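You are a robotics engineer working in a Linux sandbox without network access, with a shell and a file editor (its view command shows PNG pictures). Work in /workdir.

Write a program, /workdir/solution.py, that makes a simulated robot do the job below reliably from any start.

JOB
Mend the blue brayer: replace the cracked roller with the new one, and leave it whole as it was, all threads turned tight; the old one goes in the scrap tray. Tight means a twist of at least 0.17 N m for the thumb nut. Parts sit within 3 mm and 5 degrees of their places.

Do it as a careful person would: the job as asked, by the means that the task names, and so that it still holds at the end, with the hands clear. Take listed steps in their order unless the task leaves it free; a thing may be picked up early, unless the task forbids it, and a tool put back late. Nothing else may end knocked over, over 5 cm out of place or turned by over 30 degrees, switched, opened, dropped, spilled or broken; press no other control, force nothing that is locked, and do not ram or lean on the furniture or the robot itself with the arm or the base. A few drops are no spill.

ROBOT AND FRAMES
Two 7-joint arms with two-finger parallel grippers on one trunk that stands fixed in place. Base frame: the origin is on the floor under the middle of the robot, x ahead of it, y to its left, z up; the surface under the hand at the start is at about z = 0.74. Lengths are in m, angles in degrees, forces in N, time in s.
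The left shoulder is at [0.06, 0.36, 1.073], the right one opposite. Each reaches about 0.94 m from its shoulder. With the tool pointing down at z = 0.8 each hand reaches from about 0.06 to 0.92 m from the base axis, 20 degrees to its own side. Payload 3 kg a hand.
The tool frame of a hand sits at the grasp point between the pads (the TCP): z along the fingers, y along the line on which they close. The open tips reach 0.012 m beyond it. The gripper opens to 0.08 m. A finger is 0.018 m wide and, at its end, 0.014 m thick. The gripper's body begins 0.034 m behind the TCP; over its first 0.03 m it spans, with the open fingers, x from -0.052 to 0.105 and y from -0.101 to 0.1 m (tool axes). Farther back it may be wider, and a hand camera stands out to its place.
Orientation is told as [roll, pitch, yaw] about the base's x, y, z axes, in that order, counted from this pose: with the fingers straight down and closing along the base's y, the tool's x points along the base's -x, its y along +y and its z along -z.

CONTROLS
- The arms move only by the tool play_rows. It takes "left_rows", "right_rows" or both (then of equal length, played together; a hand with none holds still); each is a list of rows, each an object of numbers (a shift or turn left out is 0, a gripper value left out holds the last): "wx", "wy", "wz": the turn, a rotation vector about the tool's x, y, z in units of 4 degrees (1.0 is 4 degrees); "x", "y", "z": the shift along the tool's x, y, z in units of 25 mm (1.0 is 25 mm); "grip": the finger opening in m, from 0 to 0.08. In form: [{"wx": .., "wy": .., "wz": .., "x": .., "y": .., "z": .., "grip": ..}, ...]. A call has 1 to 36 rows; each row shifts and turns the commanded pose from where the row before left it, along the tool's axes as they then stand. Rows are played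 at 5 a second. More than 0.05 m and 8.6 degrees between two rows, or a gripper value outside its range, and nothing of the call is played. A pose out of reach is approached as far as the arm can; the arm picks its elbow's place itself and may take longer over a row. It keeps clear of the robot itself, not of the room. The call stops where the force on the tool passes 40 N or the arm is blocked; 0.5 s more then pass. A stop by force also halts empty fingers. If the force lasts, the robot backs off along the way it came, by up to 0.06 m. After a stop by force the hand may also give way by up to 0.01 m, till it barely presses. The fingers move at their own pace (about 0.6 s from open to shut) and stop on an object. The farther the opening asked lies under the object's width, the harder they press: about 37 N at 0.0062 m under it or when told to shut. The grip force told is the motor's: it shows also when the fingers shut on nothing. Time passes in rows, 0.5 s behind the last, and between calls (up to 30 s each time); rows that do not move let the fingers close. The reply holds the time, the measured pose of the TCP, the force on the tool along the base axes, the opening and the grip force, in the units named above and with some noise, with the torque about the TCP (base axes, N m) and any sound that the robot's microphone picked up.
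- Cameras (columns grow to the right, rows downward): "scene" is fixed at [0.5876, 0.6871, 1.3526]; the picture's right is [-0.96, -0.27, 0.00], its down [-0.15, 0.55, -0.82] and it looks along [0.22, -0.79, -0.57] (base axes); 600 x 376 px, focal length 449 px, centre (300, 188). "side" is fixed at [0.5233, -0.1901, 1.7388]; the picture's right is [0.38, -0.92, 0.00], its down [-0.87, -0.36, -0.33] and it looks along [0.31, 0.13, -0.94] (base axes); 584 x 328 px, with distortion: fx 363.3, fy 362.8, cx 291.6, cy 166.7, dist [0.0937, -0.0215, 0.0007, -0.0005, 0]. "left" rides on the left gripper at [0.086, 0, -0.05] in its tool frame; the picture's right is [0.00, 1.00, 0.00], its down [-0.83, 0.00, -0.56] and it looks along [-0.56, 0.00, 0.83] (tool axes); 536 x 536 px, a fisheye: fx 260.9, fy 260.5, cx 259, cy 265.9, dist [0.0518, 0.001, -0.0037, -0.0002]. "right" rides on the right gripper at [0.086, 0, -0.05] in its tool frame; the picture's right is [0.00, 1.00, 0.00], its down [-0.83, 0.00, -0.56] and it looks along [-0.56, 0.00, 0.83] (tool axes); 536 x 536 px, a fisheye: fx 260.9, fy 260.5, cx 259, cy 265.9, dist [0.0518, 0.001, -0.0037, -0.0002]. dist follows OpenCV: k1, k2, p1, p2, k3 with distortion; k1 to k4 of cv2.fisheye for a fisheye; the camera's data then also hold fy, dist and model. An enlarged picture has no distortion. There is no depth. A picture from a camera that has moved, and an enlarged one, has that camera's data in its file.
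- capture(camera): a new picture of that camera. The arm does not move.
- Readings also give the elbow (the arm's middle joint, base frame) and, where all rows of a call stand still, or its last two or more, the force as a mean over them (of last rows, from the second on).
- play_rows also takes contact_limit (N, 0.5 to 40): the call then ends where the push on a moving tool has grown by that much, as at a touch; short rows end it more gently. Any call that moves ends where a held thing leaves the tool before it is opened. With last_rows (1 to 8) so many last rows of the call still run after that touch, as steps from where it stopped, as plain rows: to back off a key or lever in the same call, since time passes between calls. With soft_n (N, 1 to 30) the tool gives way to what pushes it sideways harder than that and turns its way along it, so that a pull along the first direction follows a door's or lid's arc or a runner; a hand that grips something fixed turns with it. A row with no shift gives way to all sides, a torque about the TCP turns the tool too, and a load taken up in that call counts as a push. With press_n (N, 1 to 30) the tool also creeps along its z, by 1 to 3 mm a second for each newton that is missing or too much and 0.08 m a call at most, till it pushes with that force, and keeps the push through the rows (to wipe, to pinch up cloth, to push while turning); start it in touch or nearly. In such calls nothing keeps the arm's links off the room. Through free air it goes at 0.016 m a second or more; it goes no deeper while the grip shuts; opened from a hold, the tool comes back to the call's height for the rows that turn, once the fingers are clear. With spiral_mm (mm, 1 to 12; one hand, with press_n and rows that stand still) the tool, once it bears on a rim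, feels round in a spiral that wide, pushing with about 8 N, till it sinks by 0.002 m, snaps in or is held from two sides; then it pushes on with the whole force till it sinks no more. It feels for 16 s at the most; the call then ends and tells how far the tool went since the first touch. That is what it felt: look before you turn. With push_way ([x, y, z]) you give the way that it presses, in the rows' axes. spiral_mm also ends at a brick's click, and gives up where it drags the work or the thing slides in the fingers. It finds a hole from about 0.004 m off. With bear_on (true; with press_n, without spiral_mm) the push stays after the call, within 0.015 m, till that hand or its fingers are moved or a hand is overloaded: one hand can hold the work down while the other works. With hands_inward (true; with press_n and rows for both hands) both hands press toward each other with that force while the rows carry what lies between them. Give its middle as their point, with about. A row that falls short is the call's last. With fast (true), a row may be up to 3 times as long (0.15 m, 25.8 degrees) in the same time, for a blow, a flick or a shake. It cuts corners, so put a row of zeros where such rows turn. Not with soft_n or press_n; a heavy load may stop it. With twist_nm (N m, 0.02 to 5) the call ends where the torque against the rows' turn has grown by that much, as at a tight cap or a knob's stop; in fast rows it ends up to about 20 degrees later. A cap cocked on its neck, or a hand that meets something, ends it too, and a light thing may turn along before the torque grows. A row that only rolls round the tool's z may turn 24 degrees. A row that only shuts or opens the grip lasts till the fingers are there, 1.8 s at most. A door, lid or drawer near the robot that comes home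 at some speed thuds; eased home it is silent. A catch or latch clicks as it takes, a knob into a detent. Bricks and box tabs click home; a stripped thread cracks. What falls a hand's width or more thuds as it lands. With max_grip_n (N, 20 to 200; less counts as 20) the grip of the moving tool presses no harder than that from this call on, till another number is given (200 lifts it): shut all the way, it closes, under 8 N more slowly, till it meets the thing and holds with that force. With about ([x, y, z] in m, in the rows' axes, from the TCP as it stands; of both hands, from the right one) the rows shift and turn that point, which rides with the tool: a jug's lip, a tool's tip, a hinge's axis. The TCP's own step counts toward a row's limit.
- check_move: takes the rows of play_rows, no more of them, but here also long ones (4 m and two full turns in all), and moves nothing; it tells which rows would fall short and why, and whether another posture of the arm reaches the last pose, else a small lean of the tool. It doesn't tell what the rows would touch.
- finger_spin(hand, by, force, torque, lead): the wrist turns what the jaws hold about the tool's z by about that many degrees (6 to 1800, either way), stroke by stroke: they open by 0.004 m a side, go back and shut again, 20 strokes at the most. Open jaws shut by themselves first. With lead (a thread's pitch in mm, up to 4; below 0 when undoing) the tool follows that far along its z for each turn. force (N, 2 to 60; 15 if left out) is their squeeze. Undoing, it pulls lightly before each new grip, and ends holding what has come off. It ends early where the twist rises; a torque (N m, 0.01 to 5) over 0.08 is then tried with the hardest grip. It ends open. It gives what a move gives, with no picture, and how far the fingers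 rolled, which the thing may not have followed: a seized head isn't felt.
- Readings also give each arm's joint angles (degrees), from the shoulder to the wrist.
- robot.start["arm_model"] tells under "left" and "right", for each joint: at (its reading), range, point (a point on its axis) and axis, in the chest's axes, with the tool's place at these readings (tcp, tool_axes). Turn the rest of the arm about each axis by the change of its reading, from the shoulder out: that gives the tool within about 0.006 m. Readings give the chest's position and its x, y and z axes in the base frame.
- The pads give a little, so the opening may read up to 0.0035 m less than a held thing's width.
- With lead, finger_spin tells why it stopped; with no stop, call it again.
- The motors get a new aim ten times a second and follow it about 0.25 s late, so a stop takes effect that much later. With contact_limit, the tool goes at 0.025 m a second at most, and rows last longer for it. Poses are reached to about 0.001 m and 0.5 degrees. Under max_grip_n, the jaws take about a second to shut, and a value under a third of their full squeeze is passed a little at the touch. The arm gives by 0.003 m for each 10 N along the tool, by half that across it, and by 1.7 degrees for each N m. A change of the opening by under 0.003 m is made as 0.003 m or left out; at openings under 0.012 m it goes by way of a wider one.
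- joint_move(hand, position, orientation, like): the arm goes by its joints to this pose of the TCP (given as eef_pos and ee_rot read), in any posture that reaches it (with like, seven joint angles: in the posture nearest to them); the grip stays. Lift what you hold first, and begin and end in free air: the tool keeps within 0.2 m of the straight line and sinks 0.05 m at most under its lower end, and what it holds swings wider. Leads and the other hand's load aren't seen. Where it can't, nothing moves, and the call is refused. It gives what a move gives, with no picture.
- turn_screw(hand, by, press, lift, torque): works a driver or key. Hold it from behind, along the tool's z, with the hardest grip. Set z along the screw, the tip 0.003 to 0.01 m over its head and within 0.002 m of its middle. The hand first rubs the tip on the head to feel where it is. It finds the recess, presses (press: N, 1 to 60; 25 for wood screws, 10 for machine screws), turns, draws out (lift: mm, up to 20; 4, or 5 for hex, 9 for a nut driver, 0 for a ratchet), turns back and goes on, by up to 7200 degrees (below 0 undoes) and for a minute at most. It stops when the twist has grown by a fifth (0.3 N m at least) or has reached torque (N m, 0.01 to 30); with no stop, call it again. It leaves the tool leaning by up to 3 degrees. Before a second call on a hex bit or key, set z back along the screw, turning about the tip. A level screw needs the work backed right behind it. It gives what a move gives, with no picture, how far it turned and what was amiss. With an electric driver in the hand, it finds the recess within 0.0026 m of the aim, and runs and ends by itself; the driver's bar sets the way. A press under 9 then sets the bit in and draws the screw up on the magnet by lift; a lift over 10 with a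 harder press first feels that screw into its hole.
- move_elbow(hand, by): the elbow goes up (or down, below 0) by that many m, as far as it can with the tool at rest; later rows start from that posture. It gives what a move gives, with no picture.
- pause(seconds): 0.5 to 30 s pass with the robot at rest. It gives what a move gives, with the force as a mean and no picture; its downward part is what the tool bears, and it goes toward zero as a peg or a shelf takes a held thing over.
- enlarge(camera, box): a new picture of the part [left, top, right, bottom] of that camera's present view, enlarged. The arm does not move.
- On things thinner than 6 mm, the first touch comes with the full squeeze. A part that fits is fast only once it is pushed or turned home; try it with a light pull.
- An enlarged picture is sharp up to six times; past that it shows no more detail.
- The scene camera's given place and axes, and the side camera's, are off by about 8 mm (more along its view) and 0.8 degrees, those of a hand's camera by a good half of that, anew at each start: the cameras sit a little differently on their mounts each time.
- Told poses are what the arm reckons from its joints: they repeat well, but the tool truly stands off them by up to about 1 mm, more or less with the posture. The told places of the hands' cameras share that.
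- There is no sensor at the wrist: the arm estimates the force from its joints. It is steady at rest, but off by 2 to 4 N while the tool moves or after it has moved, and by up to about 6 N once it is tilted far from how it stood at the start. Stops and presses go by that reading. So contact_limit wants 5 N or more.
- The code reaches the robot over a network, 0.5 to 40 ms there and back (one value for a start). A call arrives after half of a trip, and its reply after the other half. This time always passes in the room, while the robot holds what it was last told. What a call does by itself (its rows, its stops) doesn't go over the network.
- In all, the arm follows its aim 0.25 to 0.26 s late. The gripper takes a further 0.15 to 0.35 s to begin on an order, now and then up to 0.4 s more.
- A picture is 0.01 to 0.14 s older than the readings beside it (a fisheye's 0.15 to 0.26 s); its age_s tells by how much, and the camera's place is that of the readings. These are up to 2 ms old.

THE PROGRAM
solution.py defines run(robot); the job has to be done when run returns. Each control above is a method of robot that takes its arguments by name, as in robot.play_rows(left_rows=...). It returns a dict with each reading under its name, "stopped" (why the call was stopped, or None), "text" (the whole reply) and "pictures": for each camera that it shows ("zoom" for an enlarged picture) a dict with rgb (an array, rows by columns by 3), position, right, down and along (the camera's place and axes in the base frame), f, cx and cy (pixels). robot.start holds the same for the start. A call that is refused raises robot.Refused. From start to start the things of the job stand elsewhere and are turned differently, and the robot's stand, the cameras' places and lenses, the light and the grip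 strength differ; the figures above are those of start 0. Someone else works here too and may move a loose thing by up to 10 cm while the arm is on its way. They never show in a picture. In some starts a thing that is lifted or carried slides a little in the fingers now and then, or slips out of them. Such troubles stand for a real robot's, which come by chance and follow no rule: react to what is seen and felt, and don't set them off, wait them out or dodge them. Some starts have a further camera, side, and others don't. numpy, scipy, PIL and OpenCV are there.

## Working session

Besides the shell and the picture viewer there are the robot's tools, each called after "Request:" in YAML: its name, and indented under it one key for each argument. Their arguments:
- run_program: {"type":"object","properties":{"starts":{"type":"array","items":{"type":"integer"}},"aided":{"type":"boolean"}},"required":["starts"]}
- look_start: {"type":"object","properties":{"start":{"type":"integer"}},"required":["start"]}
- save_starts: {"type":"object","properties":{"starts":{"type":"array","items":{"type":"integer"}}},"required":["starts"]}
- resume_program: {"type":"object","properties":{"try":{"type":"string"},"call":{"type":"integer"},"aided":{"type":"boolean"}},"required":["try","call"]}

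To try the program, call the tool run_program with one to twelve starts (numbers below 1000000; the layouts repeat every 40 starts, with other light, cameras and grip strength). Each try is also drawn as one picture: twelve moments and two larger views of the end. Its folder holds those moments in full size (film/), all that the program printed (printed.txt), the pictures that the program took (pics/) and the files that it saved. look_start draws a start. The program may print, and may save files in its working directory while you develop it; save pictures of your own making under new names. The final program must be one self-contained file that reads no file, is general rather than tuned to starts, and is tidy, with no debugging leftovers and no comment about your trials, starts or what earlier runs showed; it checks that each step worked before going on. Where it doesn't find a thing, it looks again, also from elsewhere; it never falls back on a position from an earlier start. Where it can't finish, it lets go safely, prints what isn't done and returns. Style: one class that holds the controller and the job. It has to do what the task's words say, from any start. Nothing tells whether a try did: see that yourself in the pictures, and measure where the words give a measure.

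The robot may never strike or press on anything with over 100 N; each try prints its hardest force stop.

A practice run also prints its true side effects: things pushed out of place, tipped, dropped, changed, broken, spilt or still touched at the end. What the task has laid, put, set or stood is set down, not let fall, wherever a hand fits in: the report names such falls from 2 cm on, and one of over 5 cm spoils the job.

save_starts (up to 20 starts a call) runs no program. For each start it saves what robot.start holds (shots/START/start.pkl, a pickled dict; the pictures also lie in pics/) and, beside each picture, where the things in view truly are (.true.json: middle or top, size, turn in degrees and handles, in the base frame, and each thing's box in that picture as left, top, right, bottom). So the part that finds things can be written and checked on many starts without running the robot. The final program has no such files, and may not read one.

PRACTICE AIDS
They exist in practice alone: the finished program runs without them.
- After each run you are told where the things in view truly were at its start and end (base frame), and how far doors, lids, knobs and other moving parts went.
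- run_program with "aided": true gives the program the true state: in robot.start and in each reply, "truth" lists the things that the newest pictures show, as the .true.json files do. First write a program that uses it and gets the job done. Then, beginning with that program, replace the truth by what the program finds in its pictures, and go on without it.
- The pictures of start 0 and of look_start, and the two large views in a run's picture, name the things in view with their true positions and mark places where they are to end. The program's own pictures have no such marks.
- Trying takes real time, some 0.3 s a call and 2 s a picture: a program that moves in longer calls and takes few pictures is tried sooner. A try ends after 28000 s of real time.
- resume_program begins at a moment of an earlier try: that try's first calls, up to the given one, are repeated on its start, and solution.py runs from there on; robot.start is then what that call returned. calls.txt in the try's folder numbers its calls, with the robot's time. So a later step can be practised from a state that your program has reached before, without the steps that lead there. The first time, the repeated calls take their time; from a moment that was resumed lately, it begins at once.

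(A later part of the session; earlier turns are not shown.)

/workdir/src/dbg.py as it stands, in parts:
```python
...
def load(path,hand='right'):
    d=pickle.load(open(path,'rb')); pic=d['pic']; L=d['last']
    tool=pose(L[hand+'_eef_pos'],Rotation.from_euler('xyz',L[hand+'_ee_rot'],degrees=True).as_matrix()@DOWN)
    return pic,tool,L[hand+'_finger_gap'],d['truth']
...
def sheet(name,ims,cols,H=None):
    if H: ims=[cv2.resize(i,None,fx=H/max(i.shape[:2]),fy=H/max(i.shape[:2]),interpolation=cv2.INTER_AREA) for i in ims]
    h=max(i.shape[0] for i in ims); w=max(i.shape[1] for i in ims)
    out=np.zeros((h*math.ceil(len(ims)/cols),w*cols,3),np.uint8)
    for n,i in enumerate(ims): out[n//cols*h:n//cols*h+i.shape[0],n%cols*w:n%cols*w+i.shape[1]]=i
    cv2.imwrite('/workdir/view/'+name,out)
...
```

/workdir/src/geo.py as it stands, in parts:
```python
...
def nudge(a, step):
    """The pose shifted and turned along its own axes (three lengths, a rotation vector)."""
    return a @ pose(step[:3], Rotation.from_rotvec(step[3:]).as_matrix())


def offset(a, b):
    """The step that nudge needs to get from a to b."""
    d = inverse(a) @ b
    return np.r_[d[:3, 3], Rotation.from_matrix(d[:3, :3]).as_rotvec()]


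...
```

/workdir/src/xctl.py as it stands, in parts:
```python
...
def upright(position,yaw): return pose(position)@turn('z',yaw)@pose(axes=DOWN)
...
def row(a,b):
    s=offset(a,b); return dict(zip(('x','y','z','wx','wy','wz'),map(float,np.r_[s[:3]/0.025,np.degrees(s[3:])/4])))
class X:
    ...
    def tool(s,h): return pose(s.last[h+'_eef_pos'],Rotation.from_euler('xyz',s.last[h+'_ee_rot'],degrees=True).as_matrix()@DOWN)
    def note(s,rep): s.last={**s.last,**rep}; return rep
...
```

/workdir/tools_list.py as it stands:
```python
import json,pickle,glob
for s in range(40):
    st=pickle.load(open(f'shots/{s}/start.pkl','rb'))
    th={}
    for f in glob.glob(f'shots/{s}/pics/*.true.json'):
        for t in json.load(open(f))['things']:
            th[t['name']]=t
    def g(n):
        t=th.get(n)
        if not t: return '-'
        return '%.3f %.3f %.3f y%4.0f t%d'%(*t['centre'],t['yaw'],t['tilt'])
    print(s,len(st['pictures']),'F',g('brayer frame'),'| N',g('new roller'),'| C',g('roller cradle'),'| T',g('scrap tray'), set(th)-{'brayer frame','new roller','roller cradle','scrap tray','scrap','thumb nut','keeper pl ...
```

```bash
cd /workdir/src && cat build.py x20.py x21.py x22.py; cd .. ; python3 tools_list.py; ls runs shots/0 shots/0/pics
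```

```text
import sys,re
out=[]
for f in sys.argv[1:]:
    s=open('/workdir/src/'+f).read()
    s=re.sub(r'^from (geo|fit|parts|xctl|find|plan) import \*\n','',s,flags=re.M)
    out.append(s.strip('\n'))
open('/workdir/solution.py','w').write('\n\n\n'.join(out)+'\n')
def run(robot):
    s=X(robot,['left']); h='right'
    s.note(robot.pause(seconds=0.5))
    s.corr[h]=pose((.0009,.0015,-.00041),Rotation.from_euler('xyz',[.23,-.6,-.21],degrees=True).as_matrix())
    F=flat(.6246,-.1438,2.6); seat=F@NUT_SEATS[0]@turn('z',90)
    grasp=pose((-.0007,.0003,.0209),DOWN)
    s.move(h,moved(seat,(0,0,.014))@inverse(grasp),step=.003)
    held=s.tool(h)@grasp
    v=s.look(h,np.r_[carry(seat,NUT.points),carry(held,NUT.points)],'nins')
    held,sc,_=fit([v],NUT,held,[.001,.001,.001,.01,.05,1e-5],.001); grasp=inverse(v.tool)@held
    v.screens.append((NUT.solids,held))
    F2,sc2,_=fit([v],CLOSED,F,[.002,.002,1e-5,1e-5,1e-5,.002],.001)
    print('grasp',show(grasp),sc,'frame',show(F2),sc2)
    for off in [(.0022,0),(0,-.0016),(-.0016,0),(0,.001),(0,0)]:
        goal=seat@pose((*off,0))
        s.move(h,moved(s.tool(h),(0,0,seat[2,3]+.013-(s.tool(h)@grasp)[2,3])),step=.004)
        for k in range(2): s.move(h,moved(goal,(0,0,.013))@inverse(grasp))
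        print('OFF',off,'rel',show(inverse(seat)@s.tool(h)@grasp))
        s.move(h,moved(goal,(0,0,.003))@inverse(grasp),step=.001,contact_limit=8)
        print('  -> rel',show(inverse(seat)@s.tool(h)@grasp)); s.truth('thumb')
    v=s.look(h,carry(seat,NUT.points),'non'); s.draw(v)
def run(robot):
    s=X(robot,['left']); h='right'
    s.note(robot.pause(seconds=0.5))
    F=flat(.6246,-.1438,2.6); seat=F@NUT_SEATS[0]@turn('z',90)
    grasp=pose((-.0007,.0003,.0209),DOWN)
    for off,sp,pr in [((0,0),2.5,5),((-.001,.0008),3,5),((.0012,.0004),2,5),((.0012,.0004),None,None)]:
        goal=seat@pose((*off,0))
        s.move(h,moved(s.tool(h),(0,0,seat[2,3]+.013-(s.tool(h)@grasp)[2,3])),step=.004)
        for k in range(1): s.move(h,moved(goal,(0,0,.0125))@inverse(grasp))
        print('OFF',off,'rel',show(inverse(seat)@s.tool(h)@grasp))
        if sp:
            rep=s.note(robot.play_rows(right_rows=[{}]*2,press_n=pr,spiral_mm=sp)); print(rep['stopped'],rep['time_s'],[l for l in rep['text'].split('\n') if not l.startswith(('left','chest','right_j','right j','right_el'))])
        else: s.move(h,moved(goal,(0,0,.003))@inverse(grasp),step=.001,contact_limit=8)
        print('  -> rel',show(inverse(seat)@s.tool(h)@grasp),'left',s.last['left_eef_pos']); s.truth('thumb','bray')
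def run(robot):
    s=X(robot,['left']); h='right'
    s.note(robot.pause(seconds=0.5))
    s.corr[h]=pose((.0009,.0015,-.00041),Rotation.from_euler('xyz',[.23,-.6,-.21],degrees=True).as_matrix())
    F=flat(.6236,-.1425,2.6); grasp=pose((-.0007,.0003,.0209),DOWN)
    held=s.tool(h)@grasp
    v=s.look(h,carry(F,[(-.07,-.05,.04),(-.02,.02,.07)]),'sunk')
    held,sc,_=fit([v],NUT,held,[.001,.001,.001,.01,.05,1e-5],.001); grasp=inverse(v.tool)@held
    v.screens.append((NUT.solids,held))
    F2,sc2,_=fit([v],CLOSED,F,[.002,.002,1e-5,1e-5,1e-5,.005],.002); s.draw(v,(CLOSED,F2))
    print('grasp',show(grasp),sc,'frame',show(F2),sc2,'rel',show(inverse(F2@NUT_SEATS[0])@held)); s.truth('thumb','bray')
    c=held[:3,3].copy(); z=s.tool(h)[2,3]
    def rep_(rep): 
        print('t',rep['time_s'],np.array(rep['right_eef_pos'])*1000,rep['right_ee_rot'][2],'F',rep['right_contact_force'],'Tz',rep['right_ft_torque'][2],'gap',rep['right_finger_gap'],[(t['centre'],t['yaw'],t['tilt']) for t in rep['truth'] if t['name']=='thumb nut' and t['centre'][2]>.77])
    # first stroke, still gripping
    rep_(s.play(h,[row(s.tool(h),upright((c[0],c[1],z-.0007),92.6))]+[{'wz':85/16}]*4))
    for i in range(19):
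        z=max(z-.00033,.8025)
        rows=[{'grip':.032},{'wz':-6},{'wz':-6},{'wz':-6},{'wz':-6},{'wz':-6},{},{'grip':0}]
        t=s.tool(h); rows.insert(1,row(t,upright((c[0],c[1],z),7.6)))
        if i<14: rep_(s.play(h,rows+[{'wz':6}]*5))
        else:
            s.play(h,rows); rep=s.play(h,[{'wz':2}]*15,twist_nm=.25); rep_(rep)
            if rep['stopped']: break
0 4 F 0.789 -0.077 0.766 y -17 t0 | N 0.940 -0.281 0.762 y -37 t0 | C 0.810 -0.340 0.758 y   0 t0 | T 0.810 0.200 0.755 y -87 t0  
1 4 F 0.679 0.139 0.766 y -30 t0 | N 0.695 -0.121 0.770 y  14 t0 | C 0.705 -0.160 0.758 y  14 t0 | T 0.710 0.350 0.755 y -87 t0  
2 4 F 0.635 -0.133 0.766 y  -5 t0 | N 0.820 -0.096 0.762 y 105 t0 | C 0.710 -0.390 0.758 y   0 t0 | T 0.710 0.150 0.755 y -87 t0  
3 4 F 0.790 -0.031 0.766 y -54 t0 | N 0.812 -0.368 0.768 y 105 t0 | C - | T 0.810 0.200 0.755 y -87 t0  
4 4 F 0.703 -0.113 0.766 y   4 t0 | N 0.751 -0.282 0.762 y -21 t0 | C 0.718 -0.388 0.758 y  16 t0 | T 0.710 0.150 0.755 y -87 t0  
5 4 F 0.743 0.037 0.766 y -23 t0 | N 0.691 -0.165 0.762 y 162 t0 | C 0.760 -0.290 0.758 y   0 t0 | T 0.760 0.250 0.755 y -87 t0  
6 4 F 0.619 -0.106 0.766 y   1 t0 | N 0.775 -0.205 0.762 y-131 t0 | C 0.710 -0.340 0.758 y   0 t0 | T 0.710 0.200 0.755 y -87 t0  
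7 4 F 0.771 -0.013 0.766 y   9 t0 | N 0.861 -0.261 0.767 y  61 t6 | C 0.823 -0.320 0.758 y -26 t0 | T 0.760 0.250 0.755 y -87 t0  
8 4 F 0.742 0.051 0.766 y  46 t0 | N 0.768 -0.231 0.765 y 119 t5 | C 0.755 -0.325 0.758 y -12 t0 | T 0.710 0.250 0.755 y -87 t0  
9 4 F 0.746 -0.133 0.766 y -59 t0 | N 0.788 -0.389 0.770 y   0 t0 | C - | T 0.760 0.150 0.755 y -87 t0  
10 4 F 0.662 -0.063 0.766 y  48 t0 | N 0.710 -0.279 0.762 y  15 t0 | C 0.710 -0.390 0.758 y   0 t0 | T 0.710 0.150 0.755 y -87 t0  
11 4 F 0.665 -0.076 0.766 y  41 t0 | N 0.838 0.090 0.762 y-111 t0 | C 0.710 -0.290 0.758 y   0 t0 | T 0.710 0.250 0.755 y -87 t0  
12 4 F 0.723 -0.052 0.766 y -20 t0 | N 0.826 -0.218 0.762 y  -4 t0 | C 0.760 -0.340 0.758 y   0 t0 | T 0.760 0.200 0.755 y -87 t0  
13 4 F 0.736 0.050 0.766 y -27 t0 | N 0.709 -0.300 0.768 y  98 t0 | C 0.733 -0.278 0.758 y   5 t0 | T 0.710 0.250 0.755 y -87 t0  
14 4 F 0.756 0.033 0.766 y  -7 t0 | N 0.566 -0.083 0.762 y  90 t0 | C 0.710 -0.240 0.758 y   0 t0 | T 0.710 0.300 0.755 y -87 t0  
15 4 F 0.743 0.009 0.766 y   0 t0 | N 0.771 -0.175 0.762 y-161 t0 | C 0.710 -0.290 0.758 y   0 t0 | T 0.710 0.250 0.755 y -87 t0  
16 4 F 0.791 0.069 0.766 y -64 t0 | N 0.763 -0.113 0.770 y  -1 t0 | C 0.762 -0.153 0.758 y  -1 t0 | T 0.760 0.300 0.755 y -87 t0  
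17 4 F 0.700 0.033 0.766 y -15 t0 | N 0.640 -0.157 0.762 y -38 t0 | C 0.760 -0.290 0.758 y   0 t0 | T 0.760 0.250 0.755 y -87 t0  
18 4 F 0.699 -0.146 0.766 y   6 t0 | N 0.878 -0.074 0.762 y  52 t0 | C - | T 0.810 0.200 0.755 y -87 t0  
19 4 F 0.668 0.034 0.766 y -34 t0 | N 0.797 -0.244 0.770 y -33 t0 | C 0.776 -0.278 0.758 y -33 t0 | T 0.710 0.300 0.755 y -87 t0  
20 4 F 0.760 -0.094 0.766 y  31 t0 | N 0.899 -0.327 0.770 y -19 t0 | C - | T 0.810 0.200 0.755 y -87 t0  
21 4 F 0.765 0.140 0.766 y  42 t0 | N 0.765 -0.060 0.762 y 161 t0 | C 0.810 -0.190 0.758 y   0 t0 | T 0.810 0.350 0.755 y -87 t0  
22 4 F 0.718 0.023 0.766 y  31 t0 | N 0.652 -0.209 0.762 y -89 t0 | C 0.760 -0.290 0.758 y   0 t0 | T 0.760 0.250 0.755 y -87 t0  
23 4 F 0.663 -0.109 0.766 y -35 t0 | N 0.866 -0.151 0.762 y  92 t0 | C 0.710 -0.340 0.758 y   0 t0 | T 0.710 0.200 0.755 y -87 t0  
24 4 F 0.680 -0.121 0.766 y -30 t0 | N 0.596 -0.290 0.762 y  -8 t0 | C 0.710 -0.390 0.758 y   0 t0 | T 0.710 0.150 0.755 y -87 t0  
25 4 F 0.750 -0.059 0.766 y -22 t0 | N 0.580 -0.269 0.762 y -74 t0 | C 0.710 -0.390 0.758 y   0 t0 | T 0.710 0.150 0.755 y -87 t0  
26 4 F 0.719 -0.143 0.766 y  19 t0 | N 0.862 -0.207 0.762 y -91 t0 | C 0.760 -0.390 0.758 y   0 t0 | T 0.760 0.150 0.755 y -87 t0  
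27 4 F 0.721 0.016 0.766 y -38 t0 | N 0.622 -0.180 0.762 y  15 t0 | C 0.710 -0.290 0.758 y   0 t0 | T 0.710 0.250 0.755 y -87 t0  
28 4 F 0.752 0.050 0.766 y   5 t0 | N 0.778 -0.129 0.762 y   3 t0 | C 0.760 -0.240 0.758 y   0 t0 | T 0.760 0.300 0.755 y -87 t0  
29 4 F 0.691 0.022 0.766 y   1 t0 | N 0.825 0.087 0.762 y -96 t0 | C 0.760 -0.290 0.758 y   0 t0 | T 0.760 0.250 0.755 y -87 t0  
30 4 F 0.745 -0.058 0.766 y -21 t0 | N 0.741 -0.232 0.762 y 179 t0 | C 0.760 -0.340 0.758 y   0 t0 | T 0.760 0.200 0.755 y -87 t0  
31 4 F 0.737 -0.188 0.766 y  11 t0 | N 0.753 -0.344 0.770 y   1 t0 | C - | T 0.710 0.150 0.755 y -87 t0  
32 4 F 0.671 -0.039 0.766 y -13 t0 | N 0.773 -0.271 0.770 y -10 t0 | C 0.766 -0.311 0.758 y -10 t0 | T 0.710 0.250 0.755 y -87 t0  
33 4 F 0.711 -0.066 0.766 y  25 t0 | N 0.798 -0.308 0.768 y 124 t0 | C 0.807 -0.300 0.758 y   8 t0 | T 0.760 0.250 0.755 y -87 t0  
34 4 F 0.655 0.037 0.766 y  11 t0 | N 0.638 -0.348 0.768 y-109 t0 | C 0.630 -0.318 0.758 y -14 t0 | T 0.710 0.250 0.755 y -87 t0 {'leaflet'} 
35 4 F 0.735 0.001 0.766 y  42 t0 | N 0.677 -0.186 0.762 y 171 t0 | C 0.760 -0.340 0.758 y   0 t0 | T 0.760 0.200 0.755 y -87 t0  
36 4 F 0.743 -0.014 0.766 y  37 t0 | N 0.678 -0.209 0.762 y  -9 t0 | C 0.760 -0.340 0.758 y   0 t0 | T 0.760 0.200 0.755 y -87 t0  
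37 4 F 0.699 0.109 0.766 y -10 t0 | N 0.813 -0.145 0.768 y  63 t0 | C 0.834 -0.165 0.758 y -26 t0 | T 0.760 0.350 0.755 y -87 t0  
38 4 F 0.701 0.050 0.766 y -40 t0 | N 0.722 -0.205 0.768 y  78 t0 | C 0.725 -0.182 0.758 y -33 t0 | T 0.710 0.250 0.755 y -87 t0  
39 4 F 0.756 0.087 0.766 y  -9 t0 | N 0.797 -0.327 0.768 y-131 t0 | C 0.795 -0.277 0.758 y   8 t0 | T 0.760 0.300 0.755 y -87 t0  
runs:
003_start0
004_start6
005_start6
006_start6
007_start6
008_start6
009_start6
010_start0
011_start6
012_start6
013_start6
014_start6
015_start6
016_start6
017_start6
018_start6
019_start6
020_start6
021_start6
022_start6

shots/0:
pics
start.pkl

shots/0/pics:
000_left.json
000_left.png
000_left.true.json
000_right.json
000_right.png
000_right.true.json
000_scene.json
000_scene.png
000_scene.true.json
000_side.json
000_side.png
000_side.true.json
```

View /workdir/start0/pics/000_scene.png

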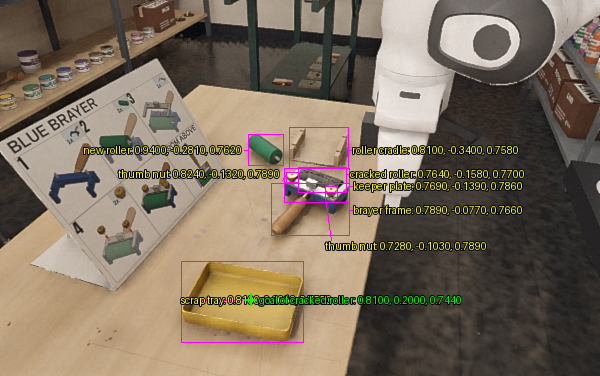

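```bash
cd /workdir/src && cat > t4.py <<'EOF'
from dbg import *
import json,glob
def truth(s):
    th={}
    for f in glob.glob(f'/workdir/shots/{s}/pics/*.true.json'):
        for t in json.load(open(f))['things']: th[t['name']]=t
    return th
def start(s): return pickle.load(open(f'/workdir/shots/{s}/start.pkl','rb'))
if __name__=='__main__':
    ims=[]
    for s in map(int,sys.argv[1:]):
        st=start(s)
        for c in ('left','right'): ims.append(st['pictures'][c]['rgb'][...,::-1])
        print(s,st['left_eef_pos'],st['right_eef_pos'],{k:(v['rgb'].shape,v.get('model')) for k,v in st['pictures'].items()})
    sheet('a.jpg',ims,4,480)
EOF
python3 t4.py 0 3 9 16 34 37; python3 -c "
import pickle
st=pickle.load(open('/workdir/shots/3/start.pkl','rb'))
print(st.keys()); print({k:v for k,v in st['pictures']['scene'].items() if k!='rgb'});print({k:v for k,v in st['pictures']['side'].items() if k!='rgb'});print({k:v for k,v in st['pictures']['left'].items() if k!='rgb'}); print(st['arm_model'])"; cat ../shots/34/pics/000_scene.true.json
```

```text
0 [0.5953, 0.1594, 1.0178] [0.6122, -0.2995, 0.9937] {'scene': ((376, 600, 3), None), 'right': ((536, 536, 3), 'fisheye'), 'left': ((536, 536, 3), 'fisheye'), 'side': ((328, 584, 3), 'radial')}
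3 [0.4871, 0.1734, 0.9943] [0.4718, -0.2844, 1.0888] {'scene': ((376, 600, 3), None), 'right': ((536, 536, 3), 'fisheye'), 'left': ((536, 536, 3), 'fisheye'), 'side': ((328, 584, 3), 'radial')}
9 [0.5076, 0.1385, 1.0774] [0.4423, -0.3628, 1.0927] {'scene': ((376, 600, 3), None), 'right': ((536, 536, 3), 'fisheye'), 'left': ((536, 536, 3), 'fisheye'), 'side': ((328, 584, 3), 'radial')}
16 [0.6098, 0.2967, 1.0753] [0.6173, -0.2325, 1.0035] {'scene': ((376, 600, 3), None), 'right': ((536, 536, 3), 'fisheye'), 'left': ((536, 536, 3), 'fisheye'), 'side': ((328, 584, 3), 'radial')}
34 [0.6263, 0.2976, 1.0067] [0.6575, -0.2375, 1.0154] {'scene': ((376, 600, 3), None), 'right': ((536, 536, 3), 'fisheye'), 'left': ((536, 536, 3), 'fisheye'), 'side': ((328, 584, 3), 'radial')}
37 [0.6277, 0.2849, 1.101] [0.5135, -0.1646, 1.044] {'scene': ((376, 600, 3), None), 'right': ((536, 536, 3), 'fisheye'), 'left': ((536, 536, 3), 'fisheye'), 'side': ((328, 584, 3), 'radial')}
dict_keys(['stopped', 'text', 'time_s', 'left_eef_pos', 'left_ee_rot', 'left_contact_force', 'left_ft_torque', 'left_finger_gap', 'left_gripper_force', 'left_joint angles', 'left_elbow', 'right_eef_pos', 'right_ee_rot', 'right_contact_force', 'right_ft_torque', 'right_finger_gap', 'right_gripper_force', 'right_joint angles', 'right_elbow', 'chest position', 'chest axes', 'pictures', 'arm_model'])
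{'position': array([0.6427, 0.9336, 1.531 ]), 'right': array([-0.9915, -0.1303,  0.    ]), 'down': array([-0.0741,  0.5642, -0.8223]), 'along': array([ 0.1071, -0.8153, -0.569 ]), 'f': 516.5, 'cx': 300.0, 'cy': 188.0, 'age_s': 0.116}
{'position': array([0.5198, 0.0582, 1.7242]), 'right': array([-0.4887, -0.8725,  0.    ]), 'down': array([-0.8421,  0.4717, -0.2616]), 'along': array([ 0.2282, -0.1278, -0.9652]), 'f': 352.9, 'cx': 291.6, 'cy': 166.7, 'fy': 352.5, 'dist': array([ 0.0937, -0.0215,  0.0007, -0.0005,  0.    ]), 'model': 'radial', 'age_s': 0.12}
{'position': array([0.4015, 0.1738, 1.0464]), 'right': array([-1.5e-03,  1.0e+00, -7.0e-04]), 'down': array([0.8273, 0.0017, 0.5619]), 'along': array([ 5.619e-01,  3.000e-04, -8.273e-01]), 'f': 260.9, 'cx': 259.0, 'cy': 265.9, 'fy': 260.5, 'dist': array([ 0.0518,  0.001 , -0.0037, -0.0002]), 'model': 'fisheye', 'age_s': 0.233}
{'left': {'at': [17.61, -8.04, 5.99, 140.05, 1.16, 47.94, 22.8], 'range': [[-164.0, 164.0], [-99.0, 99.0], [-164.0, 164.0], [6.0, 174.0], [-164.0, 164.0], [-33.0, 179.0], [-209.0, 119.0]], 'point': [[0.06, 0.36, 0.0], [0.06, 0.36, 0.0], [0.0179, 0.3734, 0.3129], [0.0927, 0.3406, 0.3244], [0.4059, 0.2072, 0.1284], [0.4059, 0.2072, 0.1284], [0.4871, 0.1731, 0.0214]], 'axis': [[0.0, 0.0, -1.0], [0.3026, 0.9531, 0.0], [0.1333, -0.0423, -0.9902], [0.3994, 0.9167, 0.0146], [-0.6846, 0.2876, 0.6698], [0.387, 0.9221, -0.0004], [-0.0001, 0.0004, 1.0]], 'slides': [False, False, False, False, False, False, False], 'tcp': [0.4871, 0.1731, -0.0786], 'tool_axes': [[-1.0, -0.0006, -0.0001], [-0.0006, 1.0, -0.0004], [0.0001, -0.0004, -1.0]]}, 'right': {'at': [5.22, -23.38, 4.75, 140.17, 2.11, 63.17, 8.6], 'range': [[-164.0, 164.0], [-99.0, 99.0], [-164.0, 164.0], [6.0, 174.0], [-164.0, 164.0], [-33.0, 179.0], [-209.0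, 119.0]], 'point': [[0.06, -0.36, 0.0], [0.06, -0.36, 0.0], [-0.0649, -0.3714, 0.2901], [0.0097, -0.3577, 0.3227], [0.3848, -0.2977, 0.2228], [0.3848, -0.2977, 0.2228], [0.4717, -0.2845, 0.1157]], 'axis': [[0.0, 0.0, 1.0], [-0.091, 0.9959, 0.0], [-0.3951, -0.0361, 0.9179], [-0.1664, 0.9855, -0.0329], [0.8821, 0.1339, -0.4517], [-0.1501, 0.9887, -0.0001], [-0.0004, -0.0002, -1.0]], 'slides': [False, False, False, False, False, False, False], 'tcp': [0.4717, -0.2845, 0.0157], 'tool_axes': [[-1.0, -0.0006, 0.0005], [-0.0006, 1.0, -0.0002], [-0.0004, -0.0002, -1.0]]}}
{"time_s": 0.0, "things": [{"name": "brayer frame", "centre": [0.655, 0.037, 0.766], "size": [0.13, 0.2, 0.052], "yaw": 11.0, "tilt": 0, "foot_top_z": [0.74, 0.792], "box": [271, 230, 382, 296]}, {"name": "new roller", "centre": [0.638, -0.348, 0.768], "size": [0.128, 0.043, 0.043], "yaw": -109.0, "tilt": 0, "foot_top_z": [0.746, 0.789], "box": [90, 237, 156, 271]}, {"name": "keeper plate", "centre": [0.668, -0.026, 0.786], "size": [0.13, 0.069, 0.02], "yaw": 11.0, "tilt": 0, "foot_top_z": [0.776, 0.796], "box": [272, 224, 328, 284]}, {"name": "thumb nut", "centre": [0.614, -0.014, 0.789], "size": [0.025, 0.025, 0.016], "yaw": 11.0, "tilt": 0, "foot_top_z": [0.781, 0.797], "box": [296, 218, 310, 232]}, {"name": "thumb nut", "centre": [0.712, 0.006, 0.789], "size": [0.025, 0.025, 0.016], "yaw": 11.0, "tilt": 0, "foot_top_z": [0.781, 0.797], "box": [312, 258, 327, 272]}, {"name": "cracked roller", "centre": [0.671, -0.045, 0.77], "size": [0.128, 0.043, 0.043], "yaw": 11.0, "tilt": 0, "foot_top_z": [0.749, 0.792], "box": [270, 229, 308, 285]}, {"name": "scrap", "top": [0.71, 0.25, 0.744], "size": [0.114, 0.174], "yaw": -87.0}, {"name": "scrap tray", "centre": [0.71, 0.25, 0.755], "size": [0.12, 0.18, 0.03], "yaw":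 -87.0, "tilt": 0, "foot_top_z": [0.74, 0.77], "box": [405, 224, 504, 316]}, {"name": "roller cradle", "centre": [0.63, -0.318, 0.758], "size": [0.13, 0.126, 0.036], "yaw": -14.0, "tilt": 0, "foot_top_z": [0.74, 0.776], "box": [91, 218, 186, 292]}, {"name": "leaflet", "centre": [0.952, 0.007, 0.873], "size": [0.42, 0.193, 0.265], "yaw": -92.0, "tilt": 0, "foot_top_z": [0.74, 1.005], "box": [152, 348, 561, 376]}]}
```

View /workdir/view/a.jpg

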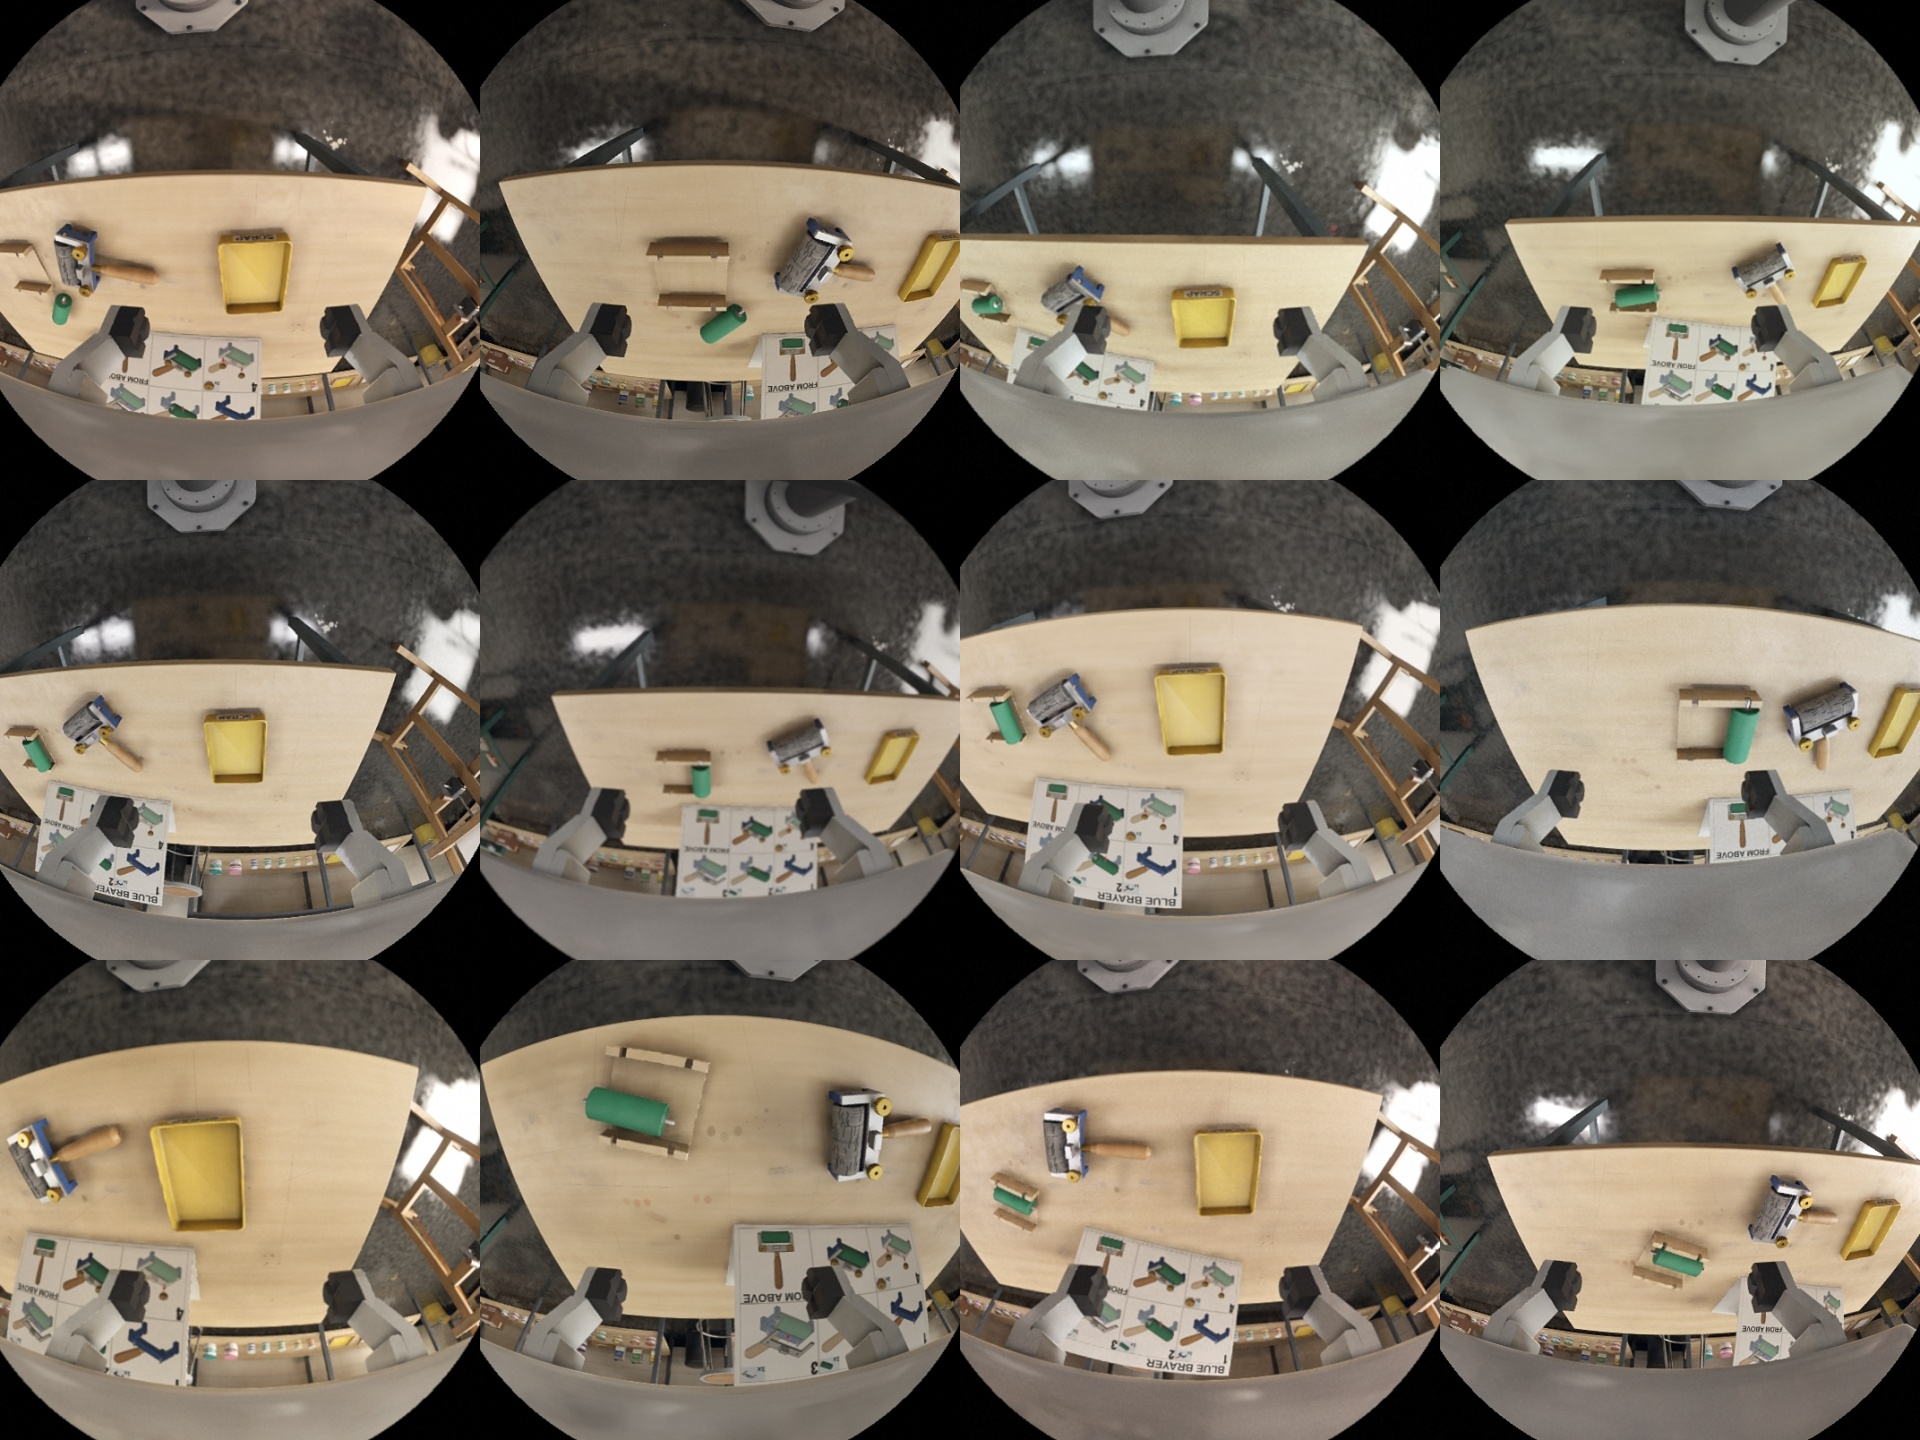

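```bash
cd /workdir/src
cat > x23.py <<'EOF'
def run(robot):
    s=X(robot)
    goals={'left':upright((.70,.2,1.0),0),'right':upright((.70,-.2,1.0),0)}
    rows={}
    for h,g in goals.items():
        a=s.tool(h); st=offset(a,g); n=8
        path=[nudge(a,st*k/n) for k in range(n+1)]
        rows[h+'_rows']=[row(p,q) for p,q in zip(path,path[1:])]+[{}]
    s.note(robot.play_rows(**rows))
    def cap(h,name):
        rep=s.note(robot.capture(camera=h))
        pickle.dump(dict(pic=rep['pictures'][h],last={k:v for k,v in s.last.items() if k not in('pictures','arm_model')},truth=rep.get('truth')),open(name+'.pkl','wb'))
    for h in goals: cap(h,'survey_'+h)
    print(s.last['text'])
EOF
python3 build.py geo.py fit.py parts.py xctl.py x23.py
```

```text
(no output)
```

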